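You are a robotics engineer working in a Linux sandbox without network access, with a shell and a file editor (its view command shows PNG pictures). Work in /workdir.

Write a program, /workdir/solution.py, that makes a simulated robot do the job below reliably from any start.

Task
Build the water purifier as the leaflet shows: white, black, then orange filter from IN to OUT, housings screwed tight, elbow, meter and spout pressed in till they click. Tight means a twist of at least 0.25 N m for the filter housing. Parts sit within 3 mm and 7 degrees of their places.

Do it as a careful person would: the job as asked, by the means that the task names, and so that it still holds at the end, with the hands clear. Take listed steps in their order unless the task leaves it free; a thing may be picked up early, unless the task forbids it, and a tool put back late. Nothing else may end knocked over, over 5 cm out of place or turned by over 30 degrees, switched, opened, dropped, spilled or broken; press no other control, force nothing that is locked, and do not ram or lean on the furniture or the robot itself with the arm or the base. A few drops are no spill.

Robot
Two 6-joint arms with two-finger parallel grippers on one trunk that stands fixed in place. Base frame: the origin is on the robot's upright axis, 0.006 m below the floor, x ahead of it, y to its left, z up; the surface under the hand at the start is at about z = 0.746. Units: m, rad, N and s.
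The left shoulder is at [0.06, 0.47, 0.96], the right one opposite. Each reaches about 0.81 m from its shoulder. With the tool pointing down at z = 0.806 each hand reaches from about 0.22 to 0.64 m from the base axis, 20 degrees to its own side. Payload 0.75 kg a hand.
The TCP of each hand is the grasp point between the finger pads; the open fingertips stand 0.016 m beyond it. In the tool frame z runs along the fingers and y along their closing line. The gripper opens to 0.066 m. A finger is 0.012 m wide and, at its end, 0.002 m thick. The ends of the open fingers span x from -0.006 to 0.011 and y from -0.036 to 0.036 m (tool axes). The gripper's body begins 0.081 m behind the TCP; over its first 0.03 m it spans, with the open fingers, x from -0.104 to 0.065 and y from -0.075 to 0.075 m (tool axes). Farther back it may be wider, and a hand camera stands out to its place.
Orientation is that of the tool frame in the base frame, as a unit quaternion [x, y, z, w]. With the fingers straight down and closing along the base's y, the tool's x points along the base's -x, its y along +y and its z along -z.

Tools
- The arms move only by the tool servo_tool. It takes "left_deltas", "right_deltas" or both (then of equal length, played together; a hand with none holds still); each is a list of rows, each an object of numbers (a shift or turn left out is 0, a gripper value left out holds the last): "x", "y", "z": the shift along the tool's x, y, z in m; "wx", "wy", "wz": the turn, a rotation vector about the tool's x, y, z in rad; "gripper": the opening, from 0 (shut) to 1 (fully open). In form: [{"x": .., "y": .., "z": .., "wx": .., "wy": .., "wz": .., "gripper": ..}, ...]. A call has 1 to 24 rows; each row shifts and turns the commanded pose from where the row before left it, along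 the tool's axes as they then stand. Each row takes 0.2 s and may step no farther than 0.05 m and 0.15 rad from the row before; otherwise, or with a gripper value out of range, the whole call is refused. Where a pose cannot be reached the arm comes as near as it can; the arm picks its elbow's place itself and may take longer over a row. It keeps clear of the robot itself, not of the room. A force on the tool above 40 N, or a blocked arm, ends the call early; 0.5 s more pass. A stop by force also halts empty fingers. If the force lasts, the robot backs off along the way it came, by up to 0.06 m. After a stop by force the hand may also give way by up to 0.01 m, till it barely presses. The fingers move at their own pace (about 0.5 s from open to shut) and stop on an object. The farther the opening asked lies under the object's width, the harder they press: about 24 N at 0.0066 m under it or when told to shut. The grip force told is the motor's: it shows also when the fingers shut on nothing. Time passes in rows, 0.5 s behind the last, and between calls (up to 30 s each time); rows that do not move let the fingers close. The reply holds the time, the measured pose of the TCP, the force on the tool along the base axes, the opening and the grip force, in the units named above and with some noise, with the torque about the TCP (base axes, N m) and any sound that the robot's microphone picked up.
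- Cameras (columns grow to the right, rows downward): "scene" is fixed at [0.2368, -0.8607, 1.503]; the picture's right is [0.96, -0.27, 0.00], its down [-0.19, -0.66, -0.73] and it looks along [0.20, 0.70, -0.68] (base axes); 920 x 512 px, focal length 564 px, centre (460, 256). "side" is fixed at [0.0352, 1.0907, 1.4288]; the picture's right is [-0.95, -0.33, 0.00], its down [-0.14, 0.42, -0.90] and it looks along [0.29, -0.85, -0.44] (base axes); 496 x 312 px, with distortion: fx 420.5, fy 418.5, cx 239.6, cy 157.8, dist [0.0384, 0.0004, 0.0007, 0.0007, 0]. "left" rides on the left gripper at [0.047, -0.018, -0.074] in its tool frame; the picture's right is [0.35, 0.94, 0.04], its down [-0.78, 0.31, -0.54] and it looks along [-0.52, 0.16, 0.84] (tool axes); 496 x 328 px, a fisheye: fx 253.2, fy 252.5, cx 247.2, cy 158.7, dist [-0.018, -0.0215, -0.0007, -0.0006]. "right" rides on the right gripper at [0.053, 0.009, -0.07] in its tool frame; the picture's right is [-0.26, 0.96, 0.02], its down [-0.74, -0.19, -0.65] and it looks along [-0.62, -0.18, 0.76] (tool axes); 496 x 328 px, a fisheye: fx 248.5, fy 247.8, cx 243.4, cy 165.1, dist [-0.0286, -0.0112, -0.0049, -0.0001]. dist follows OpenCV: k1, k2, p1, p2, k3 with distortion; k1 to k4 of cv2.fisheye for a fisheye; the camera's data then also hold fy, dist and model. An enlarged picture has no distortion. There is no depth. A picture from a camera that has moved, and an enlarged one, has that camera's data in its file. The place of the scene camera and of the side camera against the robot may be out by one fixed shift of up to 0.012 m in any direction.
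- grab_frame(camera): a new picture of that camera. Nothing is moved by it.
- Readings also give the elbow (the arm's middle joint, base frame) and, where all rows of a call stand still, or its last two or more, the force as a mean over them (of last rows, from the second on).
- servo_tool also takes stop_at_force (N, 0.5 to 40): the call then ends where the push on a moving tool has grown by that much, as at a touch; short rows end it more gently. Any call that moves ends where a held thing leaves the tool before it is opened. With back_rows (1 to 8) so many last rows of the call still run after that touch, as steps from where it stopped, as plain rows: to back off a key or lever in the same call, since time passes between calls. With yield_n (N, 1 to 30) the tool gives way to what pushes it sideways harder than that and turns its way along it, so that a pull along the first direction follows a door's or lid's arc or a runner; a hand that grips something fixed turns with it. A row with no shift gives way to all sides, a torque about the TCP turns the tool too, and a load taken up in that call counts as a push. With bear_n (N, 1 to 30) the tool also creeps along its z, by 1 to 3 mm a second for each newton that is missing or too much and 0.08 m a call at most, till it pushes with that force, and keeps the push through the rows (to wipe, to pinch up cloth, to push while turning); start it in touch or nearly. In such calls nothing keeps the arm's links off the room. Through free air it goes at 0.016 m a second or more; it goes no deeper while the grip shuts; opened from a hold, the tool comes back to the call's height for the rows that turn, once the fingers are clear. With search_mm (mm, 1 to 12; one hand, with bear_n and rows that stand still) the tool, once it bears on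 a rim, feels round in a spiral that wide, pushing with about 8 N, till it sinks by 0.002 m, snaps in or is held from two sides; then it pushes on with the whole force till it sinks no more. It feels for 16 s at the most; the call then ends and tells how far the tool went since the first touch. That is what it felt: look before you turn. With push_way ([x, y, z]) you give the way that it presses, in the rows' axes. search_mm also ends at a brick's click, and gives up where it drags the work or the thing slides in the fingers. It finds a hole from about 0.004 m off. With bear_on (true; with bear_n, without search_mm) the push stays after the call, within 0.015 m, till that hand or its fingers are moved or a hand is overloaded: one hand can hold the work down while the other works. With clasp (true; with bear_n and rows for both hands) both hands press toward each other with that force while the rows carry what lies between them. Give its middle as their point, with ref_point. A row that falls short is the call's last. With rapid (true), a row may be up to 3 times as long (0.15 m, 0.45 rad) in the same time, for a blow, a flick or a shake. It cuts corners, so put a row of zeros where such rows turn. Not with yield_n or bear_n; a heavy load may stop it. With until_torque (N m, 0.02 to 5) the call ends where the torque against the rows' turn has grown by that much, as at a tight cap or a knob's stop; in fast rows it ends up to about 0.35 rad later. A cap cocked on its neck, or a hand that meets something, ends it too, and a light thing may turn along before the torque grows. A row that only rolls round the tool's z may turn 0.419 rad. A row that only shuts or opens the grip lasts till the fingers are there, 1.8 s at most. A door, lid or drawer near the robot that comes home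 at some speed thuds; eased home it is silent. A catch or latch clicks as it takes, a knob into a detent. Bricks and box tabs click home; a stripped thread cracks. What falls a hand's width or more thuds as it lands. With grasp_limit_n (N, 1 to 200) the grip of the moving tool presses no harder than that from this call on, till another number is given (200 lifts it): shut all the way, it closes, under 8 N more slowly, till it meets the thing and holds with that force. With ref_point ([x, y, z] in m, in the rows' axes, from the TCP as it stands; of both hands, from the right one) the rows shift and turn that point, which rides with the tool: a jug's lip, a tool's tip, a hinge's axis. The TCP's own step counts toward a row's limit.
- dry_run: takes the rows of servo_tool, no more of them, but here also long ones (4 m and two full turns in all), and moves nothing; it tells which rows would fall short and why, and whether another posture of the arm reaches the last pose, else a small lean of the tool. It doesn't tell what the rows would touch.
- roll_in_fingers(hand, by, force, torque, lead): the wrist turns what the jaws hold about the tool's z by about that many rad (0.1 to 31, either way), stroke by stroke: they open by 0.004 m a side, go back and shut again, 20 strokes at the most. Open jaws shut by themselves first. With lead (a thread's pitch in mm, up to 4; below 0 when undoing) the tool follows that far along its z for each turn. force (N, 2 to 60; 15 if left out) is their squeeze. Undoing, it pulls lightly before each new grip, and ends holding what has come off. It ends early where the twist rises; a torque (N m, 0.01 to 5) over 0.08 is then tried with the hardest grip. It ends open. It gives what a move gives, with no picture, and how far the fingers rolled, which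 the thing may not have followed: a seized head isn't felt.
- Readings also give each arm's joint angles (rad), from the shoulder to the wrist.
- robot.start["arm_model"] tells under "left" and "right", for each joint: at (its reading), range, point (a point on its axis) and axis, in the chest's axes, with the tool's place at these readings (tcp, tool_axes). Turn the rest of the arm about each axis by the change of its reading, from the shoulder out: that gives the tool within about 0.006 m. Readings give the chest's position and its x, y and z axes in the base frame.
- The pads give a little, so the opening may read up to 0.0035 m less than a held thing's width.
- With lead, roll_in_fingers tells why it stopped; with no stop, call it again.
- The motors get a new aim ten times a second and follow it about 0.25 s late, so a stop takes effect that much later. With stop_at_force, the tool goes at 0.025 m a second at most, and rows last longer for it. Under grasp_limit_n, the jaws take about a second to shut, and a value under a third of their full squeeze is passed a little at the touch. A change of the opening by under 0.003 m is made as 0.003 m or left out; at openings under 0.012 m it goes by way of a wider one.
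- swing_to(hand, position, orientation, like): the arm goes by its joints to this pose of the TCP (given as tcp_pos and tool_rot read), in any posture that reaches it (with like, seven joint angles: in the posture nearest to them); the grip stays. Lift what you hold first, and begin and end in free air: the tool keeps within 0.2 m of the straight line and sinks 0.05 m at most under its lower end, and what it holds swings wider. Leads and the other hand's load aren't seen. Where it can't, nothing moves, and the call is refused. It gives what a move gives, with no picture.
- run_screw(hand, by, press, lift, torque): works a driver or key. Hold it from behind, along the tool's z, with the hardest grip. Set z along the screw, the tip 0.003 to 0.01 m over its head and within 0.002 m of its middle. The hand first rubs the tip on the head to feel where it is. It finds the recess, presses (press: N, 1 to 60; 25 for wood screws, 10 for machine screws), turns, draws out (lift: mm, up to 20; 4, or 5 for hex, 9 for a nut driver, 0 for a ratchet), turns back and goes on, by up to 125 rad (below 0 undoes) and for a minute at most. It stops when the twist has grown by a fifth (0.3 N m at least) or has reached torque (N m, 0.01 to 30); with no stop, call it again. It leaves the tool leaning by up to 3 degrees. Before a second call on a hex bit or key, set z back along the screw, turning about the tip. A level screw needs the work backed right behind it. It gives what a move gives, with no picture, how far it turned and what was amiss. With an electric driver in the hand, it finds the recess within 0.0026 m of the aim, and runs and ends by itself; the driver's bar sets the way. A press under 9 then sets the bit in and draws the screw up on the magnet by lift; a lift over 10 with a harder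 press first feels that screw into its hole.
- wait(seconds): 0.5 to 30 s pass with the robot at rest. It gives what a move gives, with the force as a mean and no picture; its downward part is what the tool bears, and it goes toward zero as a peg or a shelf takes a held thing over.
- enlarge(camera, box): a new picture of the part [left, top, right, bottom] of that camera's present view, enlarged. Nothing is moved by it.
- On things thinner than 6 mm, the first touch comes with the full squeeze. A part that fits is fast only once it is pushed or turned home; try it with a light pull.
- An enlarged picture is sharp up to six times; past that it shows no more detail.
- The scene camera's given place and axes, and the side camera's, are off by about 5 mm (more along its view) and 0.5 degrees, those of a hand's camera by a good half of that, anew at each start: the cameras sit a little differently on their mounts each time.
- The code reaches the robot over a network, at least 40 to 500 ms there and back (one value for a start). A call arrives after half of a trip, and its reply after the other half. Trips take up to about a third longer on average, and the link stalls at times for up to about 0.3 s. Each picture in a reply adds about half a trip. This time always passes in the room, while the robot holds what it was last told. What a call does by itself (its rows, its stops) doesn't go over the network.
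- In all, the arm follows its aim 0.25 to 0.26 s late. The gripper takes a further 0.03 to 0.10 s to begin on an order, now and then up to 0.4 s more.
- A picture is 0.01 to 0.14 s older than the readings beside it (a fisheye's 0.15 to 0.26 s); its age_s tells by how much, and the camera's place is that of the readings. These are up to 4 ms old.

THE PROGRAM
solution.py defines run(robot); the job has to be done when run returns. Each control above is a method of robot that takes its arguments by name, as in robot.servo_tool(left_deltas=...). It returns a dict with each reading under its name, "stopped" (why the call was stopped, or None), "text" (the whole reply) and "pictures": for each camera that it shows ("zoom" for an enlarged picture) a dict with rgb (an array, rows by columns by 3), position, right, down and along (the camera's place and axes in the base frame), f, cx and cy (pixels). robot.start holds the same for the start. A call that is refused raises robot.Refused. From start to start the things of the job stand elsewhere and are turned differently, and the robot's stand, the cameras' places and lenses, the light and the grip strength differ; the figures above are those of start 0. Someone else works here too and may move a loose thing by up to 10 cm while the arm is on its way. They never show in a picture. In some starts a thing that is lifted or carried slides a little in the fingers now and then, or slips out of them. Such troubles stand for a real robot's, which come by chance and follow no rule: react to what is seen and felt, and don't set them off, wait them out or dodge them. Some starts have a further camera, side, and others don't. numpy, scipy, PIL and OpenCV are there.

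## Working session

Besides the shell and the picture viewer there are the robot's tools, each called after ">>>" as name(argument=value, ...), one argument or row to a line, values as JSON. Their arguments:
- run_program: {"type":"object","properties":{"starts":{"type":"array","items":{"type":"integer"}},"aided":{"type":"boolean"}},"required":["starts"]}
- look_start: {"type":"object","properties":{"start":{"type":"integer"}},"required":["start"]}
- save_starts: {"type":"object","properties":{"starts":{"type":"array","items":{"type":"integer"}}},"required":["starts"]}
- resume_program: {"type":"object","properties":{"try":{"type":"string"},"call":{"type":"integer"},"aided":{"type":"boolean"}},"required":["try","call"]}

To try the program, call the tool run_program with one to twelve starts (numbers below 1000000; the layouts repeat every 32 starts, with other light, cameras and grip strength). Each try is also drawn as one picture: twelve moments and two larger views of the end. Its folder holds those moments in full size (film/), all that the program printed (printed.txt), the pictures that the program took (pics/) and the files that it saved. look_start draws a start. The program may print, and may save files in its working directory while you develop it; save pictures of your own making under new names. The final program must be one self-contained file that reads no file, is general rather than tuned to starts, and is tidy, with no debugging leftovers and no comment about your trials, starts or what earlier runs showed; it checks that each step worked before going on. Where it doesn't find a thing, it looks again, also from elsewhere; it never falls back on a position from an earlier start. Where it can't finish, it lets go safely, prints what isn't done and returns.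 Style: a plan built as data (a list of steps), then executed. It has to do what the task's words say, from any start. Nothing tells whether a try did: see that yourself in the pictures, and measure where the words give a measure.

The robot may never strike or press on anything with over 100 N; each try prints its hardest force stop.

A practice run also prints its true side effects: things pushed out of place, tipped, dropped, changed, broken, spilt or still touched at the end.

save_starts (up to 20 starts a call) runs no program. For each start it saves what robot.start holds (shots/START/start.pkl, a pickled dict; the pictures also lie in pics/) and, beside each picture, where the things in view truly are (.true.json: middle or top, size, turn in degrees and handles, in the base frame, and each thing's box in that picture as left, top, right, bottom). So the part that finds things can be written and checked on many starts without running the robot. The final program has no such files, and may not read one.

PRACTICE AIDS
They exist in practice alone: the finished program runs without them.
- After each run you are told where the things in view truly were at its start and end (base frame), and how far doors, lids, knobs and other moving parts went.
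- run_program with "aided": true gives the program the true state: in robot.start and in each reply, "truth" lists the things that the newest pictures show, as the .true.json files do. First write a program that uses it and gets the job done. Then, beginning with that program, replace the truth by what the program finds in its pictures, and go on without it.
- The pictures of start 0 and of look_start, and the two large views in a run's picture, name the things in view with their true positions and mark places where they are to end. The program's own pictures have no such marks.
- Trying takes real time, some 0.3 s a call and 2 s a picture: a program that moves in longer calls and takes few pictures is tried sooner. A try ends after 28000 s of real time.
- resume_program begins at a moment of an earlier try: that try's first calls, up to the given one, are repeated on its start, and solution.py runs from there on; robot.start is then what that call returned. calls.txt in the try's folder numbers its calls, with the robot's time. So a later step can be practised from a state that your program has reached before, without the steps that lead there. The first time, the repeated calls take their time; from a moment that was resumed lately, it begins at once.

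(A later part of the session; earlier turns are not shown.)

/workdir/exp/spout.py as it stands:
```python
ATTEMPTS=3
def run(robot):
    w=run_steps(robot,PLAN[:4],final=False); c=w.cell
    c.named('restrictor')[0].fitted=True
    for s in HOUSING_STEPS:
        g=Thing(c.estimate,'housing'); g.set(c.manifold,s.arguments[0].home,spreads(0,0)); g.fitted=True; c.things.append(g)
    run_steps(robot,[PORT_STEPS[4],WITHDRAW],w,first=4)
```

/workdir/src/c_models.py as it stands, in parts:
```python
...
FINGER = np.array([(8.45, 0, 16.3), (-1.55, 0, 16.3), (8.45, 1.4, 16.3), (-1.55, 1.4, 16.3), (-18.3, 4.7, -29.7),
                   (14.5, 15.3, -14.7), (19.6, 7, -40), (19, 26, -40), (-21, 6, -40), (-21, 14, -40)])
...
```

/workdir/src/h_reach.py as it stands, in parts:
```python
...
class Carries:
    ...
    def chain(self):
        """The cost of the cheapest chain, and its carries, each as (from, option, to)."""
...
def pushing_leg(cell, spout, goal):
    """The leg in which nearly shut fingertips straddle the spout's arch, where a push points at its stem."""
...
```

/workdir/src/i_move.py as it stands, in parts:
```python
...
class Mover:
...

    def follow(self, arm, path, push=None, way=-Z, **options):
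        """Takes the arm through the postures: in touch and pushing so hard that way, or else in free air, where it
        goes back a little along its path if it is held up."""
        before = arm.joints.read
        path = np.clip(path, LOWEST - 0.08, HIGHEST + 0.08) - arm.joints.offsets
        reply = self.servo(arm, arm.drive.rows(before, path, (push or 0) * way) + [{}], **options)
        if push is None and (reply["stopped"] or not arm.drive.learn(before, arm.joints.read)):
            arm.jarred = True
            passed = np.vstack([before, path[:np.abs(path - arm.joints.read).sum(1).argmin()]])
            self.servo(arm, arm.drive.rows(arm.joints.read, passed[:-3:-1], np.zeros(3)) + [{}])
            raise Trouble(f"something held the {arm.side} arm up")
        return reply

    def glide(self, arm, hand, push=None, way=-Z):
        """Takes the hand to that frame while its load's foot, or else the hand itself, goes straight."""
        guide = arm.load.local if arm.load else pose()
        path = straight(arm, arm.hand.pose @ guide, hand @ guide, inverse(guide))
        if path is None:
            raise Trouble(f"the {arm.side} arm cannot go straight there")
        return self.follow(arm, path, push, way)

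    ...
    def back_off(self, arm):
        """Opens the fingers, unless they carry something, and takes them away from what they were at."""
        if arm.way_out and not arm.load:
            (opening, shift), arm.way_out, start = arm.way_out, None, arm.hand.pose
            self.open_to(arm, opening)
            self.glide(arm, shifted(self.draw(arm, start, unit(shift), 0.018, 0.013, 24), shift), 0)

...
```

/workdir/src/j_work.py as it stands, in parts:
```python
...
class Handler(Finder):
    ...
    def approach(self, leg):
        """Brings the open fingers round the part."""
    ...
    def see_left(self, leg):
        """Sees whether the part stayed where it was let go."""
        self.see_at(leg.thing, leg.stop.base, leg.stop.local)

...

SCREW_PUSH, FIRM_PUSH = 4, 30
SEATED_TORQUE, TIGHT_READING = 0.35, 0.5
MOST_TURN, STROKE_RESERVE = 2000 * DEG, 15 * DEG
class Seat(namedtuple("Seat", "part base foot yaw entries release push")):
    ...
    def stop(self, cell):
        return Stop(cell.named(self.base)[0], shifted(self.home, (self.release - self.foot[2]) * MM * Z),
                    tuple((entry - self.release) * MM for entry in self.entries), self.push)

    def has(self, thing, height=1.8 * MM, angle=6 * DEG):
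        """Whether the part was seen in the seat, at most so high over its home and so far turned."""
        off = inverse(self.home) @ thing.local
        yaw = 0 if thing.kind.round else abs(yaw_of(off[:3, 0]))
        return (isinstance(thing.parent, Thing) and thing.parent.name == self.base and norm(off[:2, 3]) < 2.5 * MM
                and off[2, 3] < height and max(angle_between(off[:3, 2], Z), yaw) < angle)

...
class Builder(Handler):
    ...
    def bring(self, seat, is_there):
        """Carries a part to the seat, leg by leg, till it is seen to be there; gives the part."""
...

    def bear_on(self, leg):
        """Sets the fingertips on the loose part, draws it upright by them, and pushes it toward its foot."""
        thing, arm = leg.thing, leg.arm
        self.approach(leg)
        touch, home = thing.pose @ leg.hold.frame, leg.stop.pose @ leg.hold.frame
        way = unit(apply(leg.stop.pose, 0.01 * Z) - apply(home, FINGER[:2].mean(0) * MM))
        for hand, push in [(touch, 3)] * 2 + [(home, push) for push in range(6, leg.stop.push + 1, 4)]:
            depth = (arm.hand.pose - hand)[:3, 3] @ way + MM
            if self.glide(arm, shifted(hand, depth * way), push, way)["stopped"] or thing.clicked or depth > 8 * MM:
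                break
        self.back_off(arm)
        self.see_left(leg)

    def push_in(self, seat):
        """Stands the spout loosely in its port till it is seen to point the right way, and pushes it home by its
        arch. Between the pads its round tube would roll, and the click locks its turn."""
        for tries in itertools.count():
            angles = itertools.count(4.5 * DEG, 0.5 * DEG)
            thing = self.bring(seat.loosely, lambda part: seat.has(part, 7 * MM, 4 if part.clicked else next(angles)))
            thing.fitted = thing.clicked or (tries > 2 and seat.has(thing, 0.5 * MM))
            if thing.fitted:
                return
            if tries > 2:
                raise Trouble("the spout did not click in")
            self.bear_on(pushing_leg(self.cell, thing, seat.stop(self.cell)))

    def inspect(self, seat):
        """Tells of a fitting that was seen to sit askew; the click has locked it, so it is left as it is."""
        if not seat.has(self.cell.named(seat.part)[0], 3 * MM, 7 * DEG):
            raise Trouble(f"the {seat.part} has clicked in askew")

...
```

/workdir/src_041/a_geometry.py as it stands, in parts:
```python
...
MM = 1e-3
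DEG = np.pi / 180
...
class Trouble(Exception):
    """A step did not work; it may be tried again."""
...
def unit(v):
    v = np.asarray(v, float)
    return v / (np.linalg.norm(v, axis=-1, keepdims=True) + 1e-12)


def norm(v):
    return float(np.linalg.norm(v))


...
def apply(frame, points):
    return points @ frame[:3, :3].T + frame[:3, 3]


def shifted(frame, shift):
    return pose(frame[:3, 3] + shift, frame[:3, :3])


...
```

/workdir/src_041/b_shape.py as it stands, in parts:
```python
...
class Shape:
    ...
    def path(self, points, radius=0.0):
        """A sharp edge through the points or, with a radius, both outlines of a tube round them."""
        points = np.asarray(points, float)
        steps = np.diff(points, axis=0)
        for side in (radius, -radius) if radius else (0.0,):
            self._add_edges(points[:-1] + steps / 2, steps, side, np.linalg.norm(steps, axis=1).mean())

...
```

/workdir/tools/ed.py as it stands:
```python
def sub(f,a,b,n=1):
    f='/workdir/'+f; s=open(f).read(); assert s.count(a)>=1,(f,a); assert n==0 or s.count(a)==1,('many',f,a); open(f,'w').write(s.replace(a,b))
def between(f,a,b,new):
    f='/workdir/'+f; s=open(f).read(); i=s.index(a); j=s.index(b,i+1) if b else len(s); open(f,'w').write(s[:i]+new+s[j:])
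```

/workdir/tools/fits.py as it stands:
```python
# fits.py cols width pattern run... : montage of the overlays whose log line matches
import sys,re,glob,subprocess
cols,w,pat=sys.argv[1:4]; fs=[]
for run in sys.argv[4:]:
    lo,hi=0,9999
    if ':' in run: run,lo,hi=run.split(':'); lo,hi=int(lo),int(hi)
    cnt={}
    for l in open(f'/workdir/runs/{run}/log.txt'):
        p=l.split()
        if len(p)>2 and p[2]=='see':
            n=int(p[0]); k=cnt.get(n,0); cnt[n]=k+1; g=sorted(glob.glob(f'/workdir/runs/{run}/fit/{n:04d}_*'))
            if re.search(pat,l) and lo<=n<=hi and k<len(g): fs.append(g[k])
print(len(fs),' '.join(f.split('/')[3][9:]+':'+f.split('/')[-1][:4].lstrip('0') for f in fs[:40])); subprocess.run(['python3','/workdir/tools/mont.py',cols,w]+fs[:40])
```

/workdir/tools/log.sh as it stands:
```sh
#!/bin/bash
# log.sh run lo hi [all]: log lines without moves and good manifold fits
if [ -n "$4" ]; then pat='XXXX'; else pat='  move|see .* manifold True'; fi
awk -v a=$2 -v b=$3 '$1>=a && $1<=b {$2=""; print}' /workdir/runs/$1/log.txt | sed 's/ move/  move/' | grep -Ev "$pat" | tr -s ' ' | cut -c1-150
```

View /workdir/v/a.png

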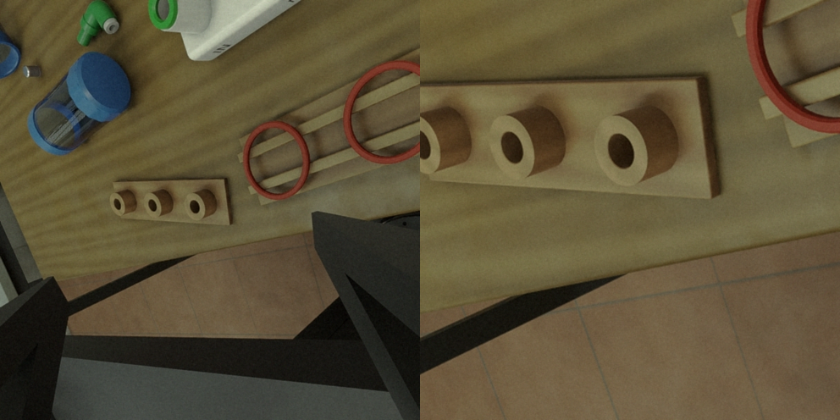

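```bash
cd /workdir && tools/log.sh 044_start118 95 109 all | grep -E "LEG|^10[4-9]" | cut -c1-130; grep -l "slipped out" runs/*/log.txt | cut -c6-17 | tr '\n' ' '; grep -h "slipped out" runs/0[2-4]*/log.txt | awk '{print $5,$6}' | sort | uniq -c
```

```text
95 LEG spout 2.2 1.0s right tilt 3>0 w12 from [280.6 -31.7 801.1] to [ -78. -125. 24.] yaw 180 True
104 move right 1 err [ 0.4 -0.7 -0.4 -0.1 0.2 -0.2] F [1. 1.7 3.2] T [-0.13, 0.15, -0.1] op 26.0
105 CLOSED spout op 10.5 of 11.8 [-0.5 -0.5 0.4 0.2 0.1 0.2]
106 move right 1 err [-0.1 0.2 -2.9 -0.3 0.1 0.3] F [ 0.2 0.7 -6.7] T [0.15, -0.16, 0.04] op 10.5 push 0
107 move right 1 err [-1.4 -1.8 -2.3 -0.5 0.4 -0.2] F [ 0.5 1.6 -5. ] T [0.19, -0.07, 0.01] op 10.5 push 0
108 move right 1 err [-0.6 -0.8 -2.6 -0.6 0.3 -0.1] F [ 0.5 2.2 -7.2] T [0.19, -0.05, -0.06] op 10.5 push 0
109 STOPPED stopped in row 3 (right hand): the held thing left the tool; the commanded pose is now the measured one
109 SOUND thud, thud
109 TROUBLE the spout slipped out of the fingers
109 FAILMOVE right 2 [-0.6 -1.9 -1.9 -0.5 0.2 0.1] dq [-0.7 2.4 2.6 0. 3.9 -3. ] q [1.07, 0.65, 1.4, -0.06, 1.08, 1.34] F [-3.0, -
021_start5/l 023_start0/l 023_start14/ 023_start3/l 034_start0/l 037_start100 038_start113 042_start118 044_start118       3 housing slipped
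      3 meter slipped
      1 plug slipped
      2 ring slipped
      2 spout slipped
      1 strainer slipped
```

>>> run_program(
  starts=[114,135,132,111,128,101],
  aided=true,
)

```text
start 114: the program ran to its end; ended at 387 s after 222 calls; force stops 0; side effects: none; picture: runs/045_start114/film.png
truly, at the start (base frame, m): sealing ring middle [0.362, -0.056, 0.758], turned 81.0 degrees; white filter middle [0.499, -0.304, 0.789], turned 64.0 degrees; filter plug middle [0.607, -0.15, 0.75], turned 36.0 degrees; sealing ring middle [0.344, -0.148, 0.758], turned 78.0 degrees; black filter middle [0.339, -0.426, 0.789], turned -169.0 degrees; filter plug middle [0.5, -0.477, 0.75], turned -167.0 degrees; sealing ring middle [0.323, -0.232, 0.758], turned 77.0 degrees; orange filter middle [0.601, -0.495, 0.789], turned -92.0 degrees; filter plug middle [0.612, -0.3, 0.75], turned 155.0 degrees; inlet strainer middle [0.333, 0.37, 0.751], turned 91.0 degrees; flow restrictor middle [0.443, -0.29, 0.751], turned 139.0 degrees; filter housing middle [0.642, 0.121, 0.771], turned 32.0 degrees; filter housing middle [0.711, 0.368, 0.771], turned 38.0 degrees; filter housing middle [0.525, 0.157, 0.771], turned -121.0 degrees; inlet elbow middle [0.375, 0.143, 0.751], turned 134.0 degrees; pressure meter middle [0.605, 0.315, 0.763], turned -7.0 degrees
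truly, at the end (base frame, m): sealing ring middle [0.362, -0.056, 0.758], turned 81.0 degrees; white filter middle [0.499, -0.304, 0.789], turned 64.0 degrees; filter plug middle [0.607, -0.15, 0.75], turned 36.0 degrees; sealing ring middle [0.344, -0.148, 0.758], turned 78.0 degrees; black filter middle [0.339, -0.426, 0.789], turned -169.0 degrees; filter plug middle [0.5, -0.477, 0.75], turned -167.0 degrees; sealing ring middle [0.323, -0.232, 0.758], turned 77.0 degrees; orange filter middle [0.601, -0.495, 0.789], turned -92.0 degrees; filter plug middle [0.612, -0.3, 0.75], turned 155.0 degrees; inlet strainer middle [0.333, 0.37, 0.751], turned 91.0 degrees; flow restrictor middle [0.443, -0.29, 0.751], turned 139.0 degrees; filter housing middle [0.642, 0.121, 0.771], turned 32.0 degrees; filter housing middle [0.711, 0.368, 0.771], turned 38.0 degrees; filter housing middle [0.525, 0.157, 0.771], turned -121.0 degrees; inlet elbow middle [0.375, 0.143, 0.751], turned 134.0 degrees; pressure meter middle [0.605, 0.315, 0.763], turned -7.0 degrees
DONE 
calls 82 pics 46 sim 126s cpu 12s mem 272MB
DONE 
calls 222 pics 78 sim 386s cpu 26s mem 272MB

start 135: the program ran to its end; ended at 288 s after 170 calls; force stops 0; side effects: none; picture: runs/045_start135/film.png
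truly, at the start (base frame, m): sealing ring middle [0.329, -0.007, 0.76], turned -72.0 degrees; white filter middle [0.516, -0.571, 0.791], turned 61.0 degrees; filter plug middle [0.536, -0.264, 0.752], turned -168.0 degrees; sealing ring middle [0.327, -0.096, 0.76], turned -92.0 degrees; black filter middle [0.44, -0.246, 0.791], turned -58.0 degrees; filter plug middle [0.313, -0.328, 0.752], turned 52.0 degrees; sealing ring middle [0.326, -0.187, 0.76], turned 89.0 degrees; orange filter middle [0.601, -0.117, 0.791], turned -127.0 degrees; filter plug middle [0.462, -0.321, 0.752], turned -112.0 degrees; inlet strainer middle [0.287, -0.266, 0.752], turned 10.0 degrees; flow restrictor middle [0.372, 0.429, 0.752], turned 30.0 degrees; filter housing middle [0.534, 0.157, 0.773], turned -5.0 degrees; filter housing middle [0.553, 0.25, 0.773], turned -20.0 degrees; filter housing middle [0.438, 0.32, 0.773], turned 59.0 degrees; inlet elbow middle [0.351, 0.109, 0.753], turned -3.0 degrees; pressure meter middle [0.304, 0.371, 0.764], turned 23.0 degrees
truly, at the end (base frame, m): sealing ring middle [0.329, -0.007, 0.76], turned -72.0 degrees; white filter middle [0.516, -0.571, 0.791], turned 61.0 degrees; filter plug middle [0.536, -0.264, 0.752], turned -168.0 degrees; sealing ring middle [0.327, -0.096, 0.76], turned -92.0 degrees; black filter middle [0.44, -0.246, 0.791], turned -58.0 degrees; filter plug middle [0.313, -0.328, 0.752], turned 52.0 degrees; sealing ring middle [0.326, -0.187, 0.76], turned 89.0 degrees; orange filter middle [0.601, -0.117, 0.791], turned -127.0 degrees; filter plug middle [0.462, -0.321, 0.752], turned -112.0 degrees; inlet strainer middle [0.287, -0.266, 0.752], turned 10.0 degrees; flow restrictor middle [0.372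, 0.429, 0.752], turned 30.0 degrees; filter housing middle [0.534, 0.157, 0.773], turned -5.0 degrees; filter housing middle [0.553, 0.25, 0.773], turned -20.0 degrees; filter housing middle [0.438, 0.32, 0.773], turned 59.0 degrees; inlet elbow middle [0.351, 0.109, 0.753], turned -3.0 degrees; pressure meter middle [0.304, 0.371, 0.764], turned 23.0 degrees
DONE 
calls 85 pics 49 sim 138s cpu 13s mem 277MB
DONE 
calls 170 pics 70 sim 287s cpu 17s mem 277MB

start 132: the program ran to its end; ended at 247 s after 178 calls; force stops 0; side effects: none; picture: runs/045_start132/film.png
truly, at the start (base frame, m): sealing ring middle [0.3, -0.055, 0.753], turned 102.0 degrees; white filter middle [0.503, -0.623, 0.784], turned -110.0 degrees; filter plug middle [0.498, -0.489, 0.745], turned 161.0 degrees; sealing ring middle [0.314, -0.149, 0.753], turned -103.0 degrees; black filter middle [0.42, -0.418, 0.784], turned -172.0 degrees; filter plug middle [0.245, -0.23, 0.745], turned 74.0 degrees; sealing ring middle [0.329, -0.234, 0.753], turned 95.0 degrees; orange filter middle [0.537, -0.334, 0.784], turned -136.0 degrees; filter plug middle [0.347, -0.323, 0.745], turned -168.0 degrees; inlet strainer middle [0.249, 0.06, 0.746], turned -166.0 degrees; flow restrictor middle [0.324, -0.511, 0.746], turned 4.0 degrees; filter housing middle [0.568, 0.115, 0.766], turned 127.0 degrees; filter housing middle [0.363, 0.386, 0.766], turned -84.0 degrees; filter housing middle [0.43, 0.106, 0.766], turned 130.0 degrees; inlet elbow middle [0.322, 0.251, 0.747], turned 156.0 degrees; pressure meter middle [0.258, 0.293, 0.758], turned 50.0 degrees
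truly, at the end (base frame, m): sealing ring middle [0.3, -0.055, 0.753], turned 102.0 degrees; white filter middle [0.503, -0.623, 0.784], turned -110.0 degrees; filter plug middle [0.498, -0.489, 0.745], turned 161.0 degrees; sealing ring middle [0.314, -0.149, 0.753], turned -103.0 degrees; black filter middle [0.42, -0.418, 0.784], turned -172.0 degrees; filter plug middle [0.245, -0.23, 0.745], turned 74.0 degrees; sealing ring middle [0.329, -0.234, 0.753], turned 95.0 degrees; orange filter middle [0.537, -0.334, 0.784], turned -136.0 degrees; filter plug middle [0.347, -0.323, 0.745], turned -168.0 degrees; inlet strainer middle [0.249, 0.06, 0.746], turned -166.0 degrees; flow restrictor middle [0.324, -0.511, 0.746], turned 4.0 degrees; filter housing middle [0.568, 0.115, 0.766], turned 127.0 degrees; filter housing middle [0.363, 0.386, 0.766], turned -84.0 degrees; filter housing middle [0.43, 0.106, 0.766], turned 130.0 degrees; inlet elbow middle [0.322, 0.251, 0.747], turned 156.0 degrees; pressure meter middle [0.258, 0.293, 0.758], turned 50.0 degrees
DONE 
calls 96 pics 59 sim 116s cpu 14s mem 283MB
DONE 
calls 178 pics 79 sim 246s cpu 18s mem 283MB

start 111: the program ran to its end; ended at 351 s after 202 calls; force stops 0; side effects: none; picture: runs/045_start111/film.png
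truly, at the start (base frame, m): sealing ring middle [0.299, 0.082, 0.751], turned -100.0 degrees; white filter middle [0.614, -0.364, 0.782], turned 16.0 degrees; filter plug middle [0.562, -0.014, 0.743], turned 115.0 degrees; sealing ring middle [0.282, -0.002, 0.751], turned -106.0 degrees; black filter middle [0.411, -0.436, 0.782], turned 148.0 degrees; filter plug middle [0.294, -0.178, 0.743], turned -138.0 degrees; sealing ring middle [0.264, -0.095, 0.751], turned 77.0 degrees; orange filter middle [0.409, -0.208, 0.782], turned 20.0 degrees; filter plug middle [0.264, -0.249, 0.743], turned -16.0 degrees; inlet strainer middle [0.307, -0.287, 0.743], turned 21.0 degrees; flow restrictor middle [0.595, 0.371, 0.743], turned 38.0 degrees; filter housing middle [0.498, 0.245, 0.764], turned -74.0 degrees; filter housing middle [0.431, 0.496, 0.764], turned -166.0 degrees; filter housing middle [0.704, 0.432, 0.764], turned 5.0 degrees; inlet elbow middle [0.347, 0.374, 0.744], turned -161.0 degrees; pressure meter middle [0.693, 0.282, 0.755], turned -85.0 degrees
truly, at the end (base frame, m): sealing ring middle [0.299, 0.082, 0.751], turned -100.0 degrees; white filter middle [0.614, -0.364, 0.782], turned 16.0 degrees; filter plug middle [0.562, -0.014, 0.743], turned 115.0 degrees; sealing ring middle [0.282, -0.002, 0.751], turned -106.0 degrees; black filter middle [0.411, -0.436, 0.782], turned 148.0 degrees; filter plug middle [0.294, -0.178, 0.743], turned -138.0 degrees; sealing ring middle [0.264, -0.095, 0.751], turned 77.0 degrees; orange filter middle [0.409, -0.208, 0.782], turned 20.0 degrees; filter plug middle [0.264, -0.249, 0.743], turned -16.0 degrees; inlet strainer middle [0.307, -0.287, 0.743], turned 21.0 degrees; flow restrictor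 middle [0.595, 0.371, 0.743], turned 38.0 degrees; filter housing middle [0.498, 0.245, 0.764], turned -74.0 degrees; filter housing middle [0.431, 0.496, 0.764], turned -166.0 degrees; filter housing middle [0.704, 0.432, 0.764], turned 5.0 degrees; inlet elbow middle [0.347, 0.374, 0.744], turned -161.0 degrees; pressure meter middle [0.693, 0.282, 0.755], turned -85.0 degrees
DONE 
calls 80 pics 47 sim 129s cpu 12s mem 287MB
DONE 
calls 202 pics 75 sim 351s cpu 19s mem 287MB

start 128: the program ran to its end; ended at 254 s after 174 calls; force stops 0; side effects: none; picture: runs/045_start128/film.png
truly, at the start (base frame, m): sealing ring middle [0.335, -0.027, 0.763], turned 99.0 degrees; white filter middle [0.454, -0.326, 0.794], turned 52.0 degrees; filter plug middle [0.516, -0.413, 0.755], turned -53.0 degrees; sealing ring middle [0.346, -0.117, 0.763], turned 97.0 degrees; black filter middle [0.593, -0.472, 0.794], turned -7.0 degrees; filter plug middle [0.675, 0.083, 0.755], turned 20.0 degrees; sealing ring middle [0.356, -0.206, 0.763], turned -64.0 degrees; orange filter middle [0.416, -0.414, 0.794], turned 152.0 degrees; filter plug middle [0.47, -0.499, 0.755], turned 16.0 degrees; inlet strainer middle [0.565, -0.561, 0.755], turned -157.0 degrees; flow restrictor middle [0.316, -0.321, 0.755], turned 160.0 degrees; filter housing middle [0.669, 0.235, 0.776], turned 96.0 degrees; filter housing middle [0.4, 0.363, 0.776], turned -162.0 degrees; filter housing middle [0.514, 0.181, 0.776], turned -75.0 degrees; inlet elbow middle [0.361, 0.259, 0.755], turned 60.0 degrees; pressure meter middle [0.583, 0.075, 0.767], turned -111.0 degrees
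truly, at the end (base frame, m): sealing ring middle [0.335, -0.027, 0.763], turned 99.0 degrees; white filter middle [0.454, -0.326, 0.794], turned 52.0 degrees; filter plug middle [0.516, -0.413, 0.755], turned -53.0 degrees; sealing ring middle [0.346, -0.117, 0.763], turned 97.0 degrees; black filter middle [0.593, -0.472, 0.794], turned -7.0 degrees; filter plug middle [0.675, 0.083, 0.755], turned 20.0 degrees; sealing ring middle [0.356, -0.206, 0.763], turned -64.0 degrees; orange filter middle [0.416, -0.414, 0.794], turned 152.0 degrees; filter plug middle [0.47, -0.499, 0.755], turned 16.0 degrees; inlet strainer middle [0.565, -0.561, 0.755], turned -157.0 degrees; flow restrictor middle [0.316, -0.321, 0.755], turned 160.0 degrees; filter housing middle [0.669, 0.235, 0.776], turned 96.0 degrees; filter housing middle [0.4, 0.363, 0.776], turned -162.0 degrees; filter housing middle [0.514, 0.181, 0.776], turned -75.0 degrees; inlet elbow middle [0.361, 0.259, 0.755], turned 60.0 degrees; pressure meter middle [0.583, 0.075, 0.767], turned -111.0 degrees
DONE 
calls 89 pics 55 sim 119s cpu 12s mem 285MB
DONE 
calls 174 pics 75 sim 253s cpu 17s mem 285MB

start 101: the program ran to its end; ended at 247 s after 170 calls; force stops 0; side effects: none; picture: runs/045_start101/film.png
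truly, at the start (base frame, m): sealing ring middle [0.288, 0.019, 0.76], turned -77.0 degrees; white filter middle [0.36, -0.308, 0.791], turned -105.0 degrees; filter plug middle [0.59, -0.312, 0.752], turned 13.0 degrees; sealing ring middle [0.31, -0.068, 0.76], turned -79.0 degrees; black filter middle [0.327, -0.412, 0.791], turned -60.0 degrees; filter plug middle [0.617, -0.452, 0.752], turned -28.0 degrees; sealing ring middle [0.332, -0.155, 0.76], turned 104.0 degrees; orange filter middle [0.509, -0.328, 0.791], turned -87.0 degrees; filter plug middle [0.612, -0.104, 0.752], turned -151.0 degrees; inlet strainer middle [0.597, -0.173, 0.753], turned -79.0 degrees; flow restrictor middle [0.527, 0.133, 0.753], turned 151.0 degrees; filter housing middle [0.595, 0.045, 0.773], turned -57.0 degrees; filter housing middle [0.404, 0.373, 0.773], turned 14.0 degrees; filter housing middle [0.711, 0.251, 0.773], turned -70.0 degrees; inlet elbow middle [0.329, 0.101, 0.753], turned -76.0 degrees; pressure meter middle [0.542, 0.215, 0.765], turned -55.0 degrees
truly, at the end (base frame, m): sealing ring middle [0.288, 0.019, 0.76], turned -77.0 degrees; white filter middle [0.36, -0.308, 0.791], turned -105.0 degrees; filter plug middle [0.59, -0.312, 0.752], turned 13.0 degrees; sealing ring middle [0.31, -0.068, 0.76], turned -79.0 degrees; black filter middle [0.327, -0.412, 0.791], turned -60.0 degrees; filter plug middle [0.617, -0.452, 0.752], turned -28.0 degrees; sealing ring middle [0.332, -0.155, 0.76], turned 104.0 degrees; orange filter middle [0.509, -0.328, 0.791], turned -87.0 degrees; filter plug middle [0.612, -0.104, 0.752], turned -151.0 degrees; inlet strainer middle [0.597, -0.173, 0.753], turned -79.0 degrees; flow restrictor middle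 [0.527, 0.133, 0.753], turned 151.0 degrees; filter housing middle [0.595, 0.045, 0.773], turned -57.0 degrees; filter housing middle [0.404, 0.373, 0.773], turned 14.0 degrees; filter housing middle [0.711, 0.251, 0.773], turned -70.0 degrees; inlet elbow middle [0.329, 0.101, 0.753], turned -76.0 degrees; pressure meter middle [0.542, 0.215, 0.765], turned -55.0 degrees
DONE 
calls 83 pics 47 sim 112s cpu 13s mem 293MB
DONE 
calls 170 pics 67 sim 247s cpu 18s mem 293MB
```

```bash
cd /workdir && cat > tools/arch.py <<'E'
import sys,glob,numpy as np
num=lambda l,k=1:np.array(l.split('[')[k].split(']')[0].replace(',',' ').split(),float)
for f in sorted(glob.glob(f'runs/{sys.argv[1]}_*/log.txt')):
    s=f.split('/')[1][9:]+':';push=None;snap=''
    for l in open(f):
        if ' move ' in l and 'push' in l and float(l.split()[-1])>0: push=l.split()[-1]
        if 'SOUND snap' in l: snap='*'
        if 'STEP' in l: push=None;snap=''
        if 'SEEN spout True' in l:
            v=num(l); s+=' |%s p%s%s z%.1f l%.1f,%.1f y%.1f'%(l.split()[0],push,snap,v[2],v[3],v[4],(v[5]%360)-180); push=None;snap=''
    print(s[:260])
E
python tools/arch.py 045
```

```text
101: |133 pNone z22.1 l-2.7,-0.1 y-0.1 |166 p18* z20.5 l0.5,-0.2 y-0.8
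111: |129 p6 z22.8 l-2.6,-0.2 y-3.9 |165 p30 z22.3 l-3.8,-1.5 y3.8 |199 p22* z21.2 l0.0,0.1 y0.4
114: |130 p6 z3.9 l-3.2,2.5 y-55.7 |184 pNone z21.8 l-2.7,-0.4 y1.5 |219 p22* z21.1 l-0.1,0.0 y-5.4
128: |137 pNone z21.6 l-2.7,-0.1 y0.9 |171 p22* z20.6 l0.2,0.1 y-1.7
132: |143 pNone z21.9 l-3.3,0.3 y-3.3 |174 p6* z20.1 l0.6,-0.1 y-1.7
135: |133 pNone z22.9 l-3.5,-1.4 y1.8 |167 p22* z21.1 l0.1,-0.5 y-0.7
```

```bash
cd /workdir; for r in "114 186 208" "111 131 154"; do set -- $r; tools/log.sh 045_start$1 $2 $3 all | grep -E "see|push [1-9]" | sed 's/ T \[[^]]*\]//; s/move right//' | cut -c1-110; done
```

```text
188 see right spout True e0.90 c0.70 s1.00 [-0.8 0.1 -1.1 1.3 -0.3 0.7]
191 see right spout True e0.71 c0.70 s0.77 [ 0.2 -1.7 1.1 1. -0.3 0.2]
195  1 err [-2.8 1.8 -0.3 -0.1 0.2 0.3] F [-4. -1.5 8.7] op 5.7 push 3
196  1 err [-2.9 3.1 -0.2 0.1 0.1 0.6] F [-0.9 4.2 12.1] op 5.9 push 3
197  2 err [-3.9 3.7 -0.1 0.2 0. 0.6] F [-6.7 -5. 8.3] op 5.9 push 6
198  1 err [-3.4 3.9 -0.5 -0. 0.2 0.8] F [-7.9 -4.7 11.1] op 5.9 push 10
199  1 err [-4.1 2.7 0.1 -0.1 0.2 0.4] F [2.4 6. 8.4] op 5.9 push 14
200  1 err [-3.6 2.4 -0.4 -0.1 0.2 0.5] F [-4.2 0.8 8.6] op 5.9 push 18
201  1 err [-1.1 1.9 -0.8 -0.1 -0.2 0.4] F [-10.6 -6.5 21.5] op 6.4 push 22
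207 see scene manifold True e0.95 c0.91 s0.11 [-0.2 0.1 0.2 -0.1 0. -0.1]
207 see scene spout True e0.76 c0.70 s0.79 [-0.2 -0.2 0.7 0.1 3.2 4.5]
208 see side manifold True e0.91 c0.89 s0.10 [-0.1 0.1 0. 0.1 -0.1 0.1]
208 see side spout True e0.81 c0.70 s0.78 [-0.2 0. 0.9 0. 5.1 2.1]
133 see right spout True e0.84 c0.70 s1.00 [-2.1 1.5 0.7 0.4 -0.6 0.5]
136 see right spout True e0.83 c0.70 s0.75 [-0.2 1.1 3.3 0.2 -0.6 -0.3]
140  1 err [-0.5 0.7 -0.3 -0.1 -0.2 0.6] F [-0.5 4. 7.2] op 5.8 push 3
141  1 err [-1.3 1.7 0.9 -0.1 0.1 0.3] F [-4.8 -7. 3.3] op 5.8 push 3
142  2 err [-2.8 0.8 0.4 -0.1 0.2 0.5] F [2.3 8.3 2.4] op 5.8 push 6
143  1 err [-2.2 1.6 -0.2 0. 0.2 0.4] F [-5.9 -5.8 10.4] op 5.8 push 10
144  1 err [-4.9 3.1 -1.5 0. -0.1 0.9] F [-3.5 3.2 16. ] op 6.0 push 14
145  1 err [-6. 3.6 -1.1 -0.1 0.1 0.9] F [-7.1 -2.9 17. ] op 6.1 push 18
146  1 err [-6.5 2.3 -0.9 -0.4 0.3 0.8] F [-4.8 3.1 11.4] op 6.1 push 22
147  1 err [-5.6 3.3 -1.3 0.1 0.1 0.9] F [-3.2 7.5 14.4] op 6.1 push 26
148  1 err [-5.8 2.2 -0.9 -0.2 0.2 0.6] F [-5.5 1.6 15.4] op 6.3 push 30
154 see scene manifold True e0.85 c0.96 s0.10 [-0. 0.1 -0.3 -0.1 -0. -0. ]
154 see scene spout True e0.87 c0.70 s0.85 [-0.3 -1.6 -0.1 1.2 -9.1 -3.1]
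```

```bash
cd /workdir && python - <<'E'
import sys; sys.path.insert(0,'tools')
from ed import *
sub('src/i_move.py','''    def follow(self, arm, path, push=None, way=-Z, **options):
        """Takes the arm through the postures: in touch and pushing so hard that way, or else in free air, where it
        goes back a little along its path if it is held up."""''','''    def follow(self, arm, path, push=None, side_force=0, **options):
        """Takes the arm through the postures: in touch and pushing down that hard, or else in free air, where it goes
        back a little along its way if it is held up."""''')
sub('src/i_move.py','(push or 0) * way)','side_force - (push or 0) * Z)')
sub('src/i_move.py','def glide(self, arm, hand, push=None, way=-Z):','def glide(self, arm, hand, push=None, side_force=0):')
sub('src/i_move.py','return self.follow(arm, path, push, way)','return self.follow(arm, path, push, side_force)')
between('src/j_work.py','    def bear_on(','    def push_in(','''    def bear_on(self, leg):
        """Sets the fingertips on the loose part, draws it upright by them, and pushes it ever harder toward its stem.

        The arm gives way sideways under that, and is steered back after each step."""
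        thing, arm, steering = leg.thing, leg.arm, np.zeros(3)
        self.approach(leg)
        touch, home = thing.pose @ leg.hold.frame, leg.stop.pose @ leg.hold.frame
        way = unit(apply(leg.stop.pose, 0.01 * Z) - apply(home, FINGER[:2].mean(0) * MM))
        for hand, push in [(touch, 0)] * 3 + [(home, push) for push in np.linspace(0, leg.stop.push, 21)]:
            aim = shifted(hand, ((arm.hand.pose - hand)[:3, 3] @ way + 2 * MM) * way)
            stopped = self.glide(arm, aim, push, push * way * (1, 1, 0) + steering)["stopped"]
            off = (arm.hand.pose - hand)[:3, 3]
            if stopped or thing.clicked or norm(off) > 9 * MM:
                break
            steering = np.clip(steering - STEERING_GAIN * (off - off @ way * way), -8, 8)
        self.back_off(arm)
        self.see_left(leg)

''')
sub('src/j_work.py','SCREW_PUSH, FIRM_PUSH = 4, 30\n','SCREW_PUSH, FIRM_PUSH, STEERING_GAIN = 4, 30, 0.4 / MM\n')
E
cat >> tools/dev.py <<'E'
E
tools/build.sh exp/spout.py
```

```text
2976 solution.py
```

>>> run_program(
  starts=[114,111,2,112],
  aided=true,
)

```text
start 114: the program ran to its end; ended at 392 s after 227 calls; force stops 0; side effects: none; picture: runs/046_start114/film.png
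truly, at the start (base frame, m): sealing ring middle [0.362, -0.056, 0.758], turned 81.0 degrees; white filter middle [0.499, -0.304, 0.789], turned 64.0 degrees; filter plug middle [0.607, -0.15, 0.75], turned 36.0 degrees; sealing ring middle [0.344, -0.148, 0.758], turned 78.0 degrees; black filter middle [0.339, -0.426, 0.789], turned -169.0 degrees; filter plug middle [0.5, -0.477, 0.75], turned -167.0 degrees; sealing ring middle [0.323, -0.232, 0.758], turned 77.0 degrees; orange filter middle [0.601, -0.495, 0.789], turned -92.0 degrees; filter plug middle [0.612, -0.3, 0.75], turned 155.0 degrees; inlet strainer middle [0.333, 0.37, 0.751], turned 91.0 degrees; flow restrictor middle [0.443, -0.29, 0.751], turned 139.0 degrees; filter housing middle [0.642, 0.121, 0.771], turned 32.0 degrees; filter housing middle [0.711, 0.368, 0.771], turned 38.0 degrees; filter housing middle [0.525, 0.157, 0.771], turned -121.0 degrees; inlet elbow middle [0.375, 0.143, 0.751], turned 134.0 degrees; pressure meter middle [0.605, 0.315, 0.763], turned -7.0 degrees
truly, at the end (base frame, m): sealing ring middle [0.362, -0.056, 0.758], turned 81.0 degrees; white filter middle [0.499, -0.304, 0.789], turned 64.0 degrees; filter plug middle [0.607, -0.15, 0.75], turned 36.0 degrees; sealing ring middle [0.344, -0.148, 0.758], turned 78.0 degrees; black filter middle [0.339, -0.426, 0.789], turned -169.0 degrees; filter plug middle [0.5, -0.477, 0.75], turned -167.0 degrees; sealing ring middle [0.323, -0.232, 0.758], turned 77.0 degrees; orange filter middle [0.601, -0.495, 0.789], turned -92.0 degrees; filter plug middle [0.612, -0.3, 0.75], turned 155.0 degrees; inlet strainer middle [0.333, 0.37, 0.751], turned 91.0 degrees; flow restrictor middle [0.443, -0.29, 0.751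], turned 139.0 degrees; filter housing middle [0.642, 0.121, 0.771], turned 32.0 degrees; filter housing middle [0.711, 0.368, 0.771], turned 38.0 degrees; filter housing middle [0.525, 0.157, 0.771], turned -121.0 degrees; inlet elbow middle [0.375, 0.143, 0.751], turned 134.0 degrees; pressure meter middle [0.605, 0.315, 0.763], turned -7.0 degrees
DONE 
calls 82 pics 46 sim 126s cpu 12s mem 279MB
DONE 
calls 227 pics 78 sim 391s cpu 26s mem 279MB

start 111: the program ran to its end; ended at 392 s after 222 calls; force stops 0; side effects: none; picture: runs/046_start111/film.png
truly, at the start (base frame, m): sealing ring middle [0.299, 0.082, 0.751], turned -100.0 degrees; white filter middle [0.614, -0.364, 0.782], turned 16.0 degrees; filter plug middle [0.562, -0.014, 0.743], turned 115.0 degrees; sealing ring middle [0.282, -0.002, 0.751], turned -106.0 degrees; black filter middle [0.411, -0.436, 0.782], turned 148.0 degrees; filter plug middle [0.294, -0.178, 0.743], turned -138.0 degrees; sealing ring middle [0.264, -0.095, 0.751], turned 77.0 degrees; orange filter middle [0.409, -0.208, 0.782], turned 20.0 degrees; filter plug middle [0.264, -0.249, 0.743], turned -16.0 degrees; inlet strainer middle [0.307, -0.287, 0.743], turned 21.0 degrees; flow restrictor middle [0.595, 0.371, 0.743], turned 38.0 degrees; filter housing middle [0.498, 0.245, 0.764], turned -74.0 degrees; filter housing middle [0.431, 0.496, 0.764], turned -166.0 degrees; filter housing middle [0.704, 0.432, 0.764], turned 5.0 degrees; inlet elbow middle [0.347, 0.374, 0.744], turned -161.0 degrees; pressure meter middle [0.693, 0.282, 0.755], turned -85.0 degrees
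truly, at the end (base frame, m): sealing ring middle [0.299, 0.082, 0.751], turned -100.0 degrees; white filter middle [0.614, -0.364, 0.782], turned 16.0 degrees; filter plug middle [0.562, -0.014, 0.743], turned 115.0 degrees; sealing ring middle [0.282, -0.002, 0.751], turned -106.0 degrees; black filter middle [0.411, -0.436, 0.782], turned 148.0 degrees; filter plug middle [0.294, -0.178, 0.743], turned -138.0 degrees; sealing ring middle [0.264, -0.095, 0.751], turned 77.0 degrees; orange filter middle [0.409, -0.208, 0.782], turned 20.0 degrees; filter plug middle [0.264, -0.249, 0.743], turned -16.0 degrees; inlet strainer middle [0.307, -0.287, 0.743], turned 21.0 degrees; flow restrictor middle [0.595, 0.371, 0.743], turned 38.0 degrees; filter housing middle [0.498, 0.245, 0.764], turned -74.0 degrees; filter housing middle [0.431, 0.496, 0.764], turned -166.0 degrees; filter housing middle [0.704, 0.432, 0.764], turned 5.0 degrees; inlet elbow middle [0.347, 0.374, 0.744], turned -161.0 degrees; pressure meter middle [0.693, 0.282, 0.755], turned -85.0 degrees
DONE 
calls 80 pics 46 sim 127s cpu 12s mem 287MB
DONE 102:spout is not seen in fingers
calls 222 pics 80 sim 391s cpu 24s mem 371MB

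start 2: the program ran to its end; ended at 254 s after 178 calls; force stops 0; side effects: none; picture: runs/046_start2/film.png
truly, at the start (base frame, m): sealing ring middle [0.348, 0.025, 0.748], turned 92.0 degrees; white filter middle [0.767, -0.32, 0.779], turned 42.0 degrees; filter plug middle [0.278, -0.112, 0.74], turned 29.0 degrees; sealing ring middle [0.352, -0.07, 0.748], turned -88.0 degrees; black filter middle [0.335, -0.256, 0.779], turned -70.0 degrees; filter plug middle [0.429, -0.449, 0.74], turned 171.0 degrees; sealing ring middle [0.353, -0.155, 0.748], turned 92.0 degrees; orange filter middle [0.489, -0.35, 0.779], turned 86.0 degrees; filter plug middle [0.413, -0.1, 0.74], turned -34.0 degrees; inlet strainer middle [0.454, -0.256, 0.74], turned 132.0 degrees; flow restrictor middle [0.519, -0.244, 0.74], turned -68.0 degrees; filter housing middle [0.351, 0.443, 0.761], turned 29.0 degrees; filter housing middle [0.537, 0.184, 0.761], turned -175.0 degrees; filter housing middle [0.607, 0.417, 0.761], turned -150.0 degrees; inlet elbow middle [0.527, 0.275, 0.741], turned -14.0 degrees; pressure meter middle [0.303, 0.191, 0.752], turned 84.0 degrees
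truly, at the end (base frame, m): sealing ring middle [0.348, 0.025, 0.748], turned 92.0 degrees; white filter middle [0.767, -0.32, 0.779], turned 42.0 degrees; filter plug middle [0.278, -0.112, 0.74], turned 29.0 degrees; sealing ring middle [0.352, -0.07, 0.748], turned -88.0 degrees; black filter middle [0.335, -0.256, 0.779], turned -70.0 degrees; filter plug middle [0.429, -0.449, 0.74], turned 171.0 degrees; sealing ring middle [0.353, -0.155, 0.748], turned 92.0 degrees; orange filter middle [0.489, -0.35, 0.779], turned 86.0 degrees; filter plug middle [0.413, -0.1, 0.74], turned -34.0 degrees; inlet strainer middle [0.454, -0.256, 0.74], turned 132.0 degrees; flow restrictor middle [0.519, -0.244, 0.74], turned -68.0 degrees; filter housing middle [0.351, 0.443, 0.761], turned 29.0 degrees; filter housing middle [0.537, 0.184, 0.761], turned -175.0 degrees; filter housing middle [0.607, 0.417, 0.761], turned -150.0 degrees; inlet elbow middle [0.527, 0.275, 0.741], turned -14.0 degrees; pressure meter middle [0.303, 0.191, 0.752], turned 84.0 degrees
DONE 
calls 90 pics 55 sim 115s cpu 14s mem 284MB
DONE 
calls 178 pics 74 sim 253s cpu 19s mem 284MB

start 112: the program ran to its end; ended at 372 s after 204 calls; force stops 0; side effects: none; picture: runs/046_start112/film.png
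truly, at the start (base frame, m): sealing ring middle [0.354, 0.048, 0.761], turned 97.0 degrees; white filter middle [0.345, -0.247, 0.792], turned 2.0 degrees; filter plug middle [0.556, -0.216, 0.753], turned -106.0 degrees; sealing ring middle [0.365, -0.041, 0.761], turned -61.0 degrees; black filter middle [0.6, -0.115, 0.792], turned -17.0 degrees; filter plug middle [0.625, -0.362, 0.753], turned -139.0 degrees; sealing ring middle [0.373, -0.131, 0.761], turned 93.0 degrees; orange filter middle [0.378, -0.466, 0.792], turned -57.0 degrees; filter plug middle [0.605, -0.039, 0.753], turned -19.0 degrees; inlet strainer middle [0.487, -0.379, 0.753], turned 117.0 degrees; flow restrictor middle [0.519, -0.332, 0.753], turned 114.0 degrees; filter housing middle [0.478, 0.19, 0.774], turned 22.0 degrees; filter housing middle [0.629, 0.353, 0.774], turned -32.0 degrees; filter housing middle [0.467, 0.455, 0.774], turned 6.0 degrees; inlet elbow middle [0.465, 0.344, 0.754], turned 20.0 degrees; pressure meter middle [0.274, 0.366, 0.765], turned -126.0 degrees
truly, at the end (base frame, m): sealing ring middle [0.354, 0.048, 0.761], turned 97.0 degrees; white filter middle [0.345, -0.247, 0.792], turned 2.0 degrees; filter plug middle [0.556, -0.216, 0.753], turned -106.0 degrees; sealing ring middle [0.365, -0.041, 0.761], turned -61.0 degrees; black filter middle [0.6, -0.115, 0.792], turned -17.0 degrees; filter plug middle [0.625, -0.362, 0.753], turned -139.0 degrees; sealing ring middle [0.373, -0.131, 0.761], turned 93.0 degrees; orange filter middle [0.378, -0.466, 0.792], turned -57.0 degrees; filter plug middle [0.605, -0.039, 0.753], turned -19.0 degrees; inlet strainer middle [0.487, -0.379, 0.753], turned 117.0 degrees; flow restrictor middle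 [0.519, -0.332, 0.753], turned 114.0 degrees; filter housing middle [0.478, 0.19, 0.774], turned 22.0 degrees; filter housing middle [0.629, 0.353, 0.774], turned -32.0 degrees; filter housing middle [0.467, 0.455, 0.774], turned 6.0 degrees; inlet elbow middle [0.465, 0.344, 0.754], turned 20.0 degrees; pressure meter middle [0.274, 0.366, 0.765], turned -126.0 degrees
DONE 
calls 107 pics 71 sim 174s cpu 17s mem 271MB
DONE 
calls 204 pics 92 sim 371s cpu 22s mem 271MB
```

```bash
cd /workdir && python tools/arch.py 046; for s in 114 111; do grep -E "move .* op [4-7]\.. push" runs/046_start$s/log.txt | sed 's/\[ */[/g' | awk '{printf "%s %s %s p%s | ",$7,$8,$9,$NF}' | cut -c1-700; echo; done
```

```text
111: |143 p6 z22.9 l-3.5,-0.7 y6.2 |175 pNone z22.9 l-3.0,-0.4 y0.3 |219 p19.5* z21.1 l0.0,0.2 y-0.2
112: |158 pNone z22.4 l-3.5,-0.3 y-1.8 |200 p16.5* z20.7 l0.2,-0.3 y-1.8
114: |129 p6 z1.6 l-1.8,2.1 y-56.0 |183 pNone z20.9 l-2.5,-0.1 y0.8 |224 p13.5* z21.0 l-0.0,0.0 y0.2
2: |136 pNone z23.1 l-2.7,-0.4 y-0.5 |175 p12.0* z21.1 l0.0,-0.8 y-1.1
[-0.5 2.1 1.4 p0 | [-2.1 2.4 1.2 p0 | [-2.6 1.8 1.4 p0 | [-0.1 -0.6 2.5 p0.0 | [-0. -0.7 2.1 p1.5 | [0.1 -0.1 2. p3.0 | [-1.8 1.9 1.4 p4.5 | [-1.5 1.2 1.4 p6.0 | [-2.1 2.1 1.3 p7.5 | [-2.1 2.2 1.2 p9.0 | [-1.1 1.1 1.9 p10.5 | [-1.2 1. 1.6 p12.0 | [-1.1 -0.4 0.8 p13.5 | [-1.6 -1. -1.4 p0 | [-1.1 -2.3 -1.9 p0 | [0. -0.5 -1.8 p0 | 

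[-0.2 1.4 1.5 p0 | [-0.7 1.7 1.9 p0 | [-0.8 -0. 1.7 p0 | [-1. 1.4 1.6 p0.0 | [-1.6 0.2 1.5 p1.5 | [-1.6 0.2 1.2 p3.0 | [-1.7 0.6 1.5 p4.5 | [-1.9 0.7 1.3 p6.0 | [-2.4 0.9 1.2 p7.5 | [-1.8 1.3 1.7 p9.0 | [-2.1 0.7 1.1 p10.5 | [-2.7 1.2 0.8 p12.0 | [-2.9 1.6 0.9 p13.5 | [-2.1 2.6 1.6 p15.0 | [0.6 -3.3 2.7 p16.5 | [2.2 -0.5 2.8 p18.0 | [0.4 0.5 1.4 p19.5 | [0.1 1.4 0.4 p0 | [0.1 0.5 -0.1 p0 | [-1. 0.4 -0.2 p0 | 
```

```bash
cd /workdir && python - <<'E'
import sys; sys.path.insert(0,'tools')
from ed import *
between('src/j_work.py','    def bear_on(','    def inspect(','''    def bear_on(self, leg):
        """Sets the fingertips on the loose part, draws it upright by them, and pushes it ever harder toward its stem.

        The arm gives way sideways under that; it is steered back, and meanwhile the push grows but little."""
        thing, arm, push, steering = leg.thing, leg.arm, 0, np.zeros(3)
        self.approach(leg)
        touch, home = thing.pose @ leg.hold.frame, leg.stop.pose @ leg.hold.frame
        way = unit(apply(leg.stop.pose, 0.01 * Z) - apply(home, FINGER[:2].mean(0) * MM))
        for hand in itertools.chain([touch] * 3, itertools.repeat(home)):
            aim = shifted(hand, ((arm.hand.pose - hand)[:3, 3] @ way + 2 * MM) * way)
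            stopped = self.glide(arm, aim, push, push * way * (1, 1, 0) + steering)["stopped"]
            off = (arm.hand.pose - hand)[:3, 3]
            if stopped or thing.clicked or norm(off) > 9 * MM or push >= leg.stop.push:
                break
            aside = off - off @ way * way
            steering = np.clip(steering - STEERING_GAIN * aside, -8, 8)
            push += 2 if hand is home and norm(aside) < 1.5 * MM else 0.5
        self.back_off(arm)
        self.see_left(leg)

    def push_in(self, seat):
        """Stands the spout loosely in its port till it is seen to point the right way, and pushes it home by its
        arch till it clicks, or is seen right down after several pushes. Between the pads its tube would roll."""
        angles = itertools.count(4.5 * DEG, 0.5 * DEG)

        def is_ready(spout):
            return seat.has(spout, 7 * MM, np.pi if spout.clicked else next(angles))

        for _ in range(4):
            thing = self.bring(seat.loosely, is_ready)
            if not thing.clicked:
                self.bear_on(pushing_leg(self.cell, thing, seat.stop(self.cell)))
        thing.fitted = seat.has(thing, 3 * MM, np.pi) if thing.clicked else seat.has(thing, 0.5 * MM, DEG)
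        if not thing.fitted:
            raise Trouble("the spout did not click in")

''')
E
tools/log.sh 046_start111 97 118 all | grep -E "see .* (spout|fingers)|INHAND" | cut -c1-100; python tools/fits.py 4 1200 'spout|fingers' 046_start111:100:110
```

```text
100 see scene spout None e0.25 c0.70 s0.15 [-0.4 -4.9 -0.4 1.2 -0.2 0.1]
101 see side spout True e0.51 c0.70 s0.50 [-0. -0.5 13.3 -4. 0.3 1. ]
102 see left spout False e0.39 c0.70 s0.82 [-0.9 0.2 -4.2 0.2 -0.1 -0.6]
102 INHAND spout [ 0.3 -0.8 -0.9 2.1 0.3 0. ]
105 see scene fingers True e0.69 c0.48 s1.00 [-0.5 -0.7 -0.3 0.2 0.5 0. ]
105 see scene spout True e0.86 c0.70 s0.90 [ 0. 10.7 11.6 -0.3 1.8 0.7]
109 see scene fingers True e0.85 c0.38 s1.00 [ 0.4 -0.6 -0.3 0. -0.1 -0.3]
109 see scene spout True e0.82 c0.70 s0.90 [ 0.3 -0.2 0.8 0.6 0.3 -0.3]
114 see scene spout True e0.97 c0.70 s0.23 [ 0.2 -0.2 0.6 0.2 0.5 -0.5]
115 see side spout True e0.87 c0.70 s0.59 [-0.3 0.4 -7.2 -1.7 -0.9 -0.4]
116 see left spout True e0.76 c0.70 s0.74 [-0.4 0.9 -1.4 -0.1 0.4 -0. ]
116 INHAND spout [ 0. 0.1 -0.9 0.7 0.5 -0.2]
7 111:100 111:101 111:102 111:105 111:105 111:109 111:109
```

View /workdir/v/a.png

```text
read_image /workdir/v/a.png failed: ret.returncode=1, ret.stderr=b'convert: the picture is 4800x2400 pixels; each side may be at most 4096\n'
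```

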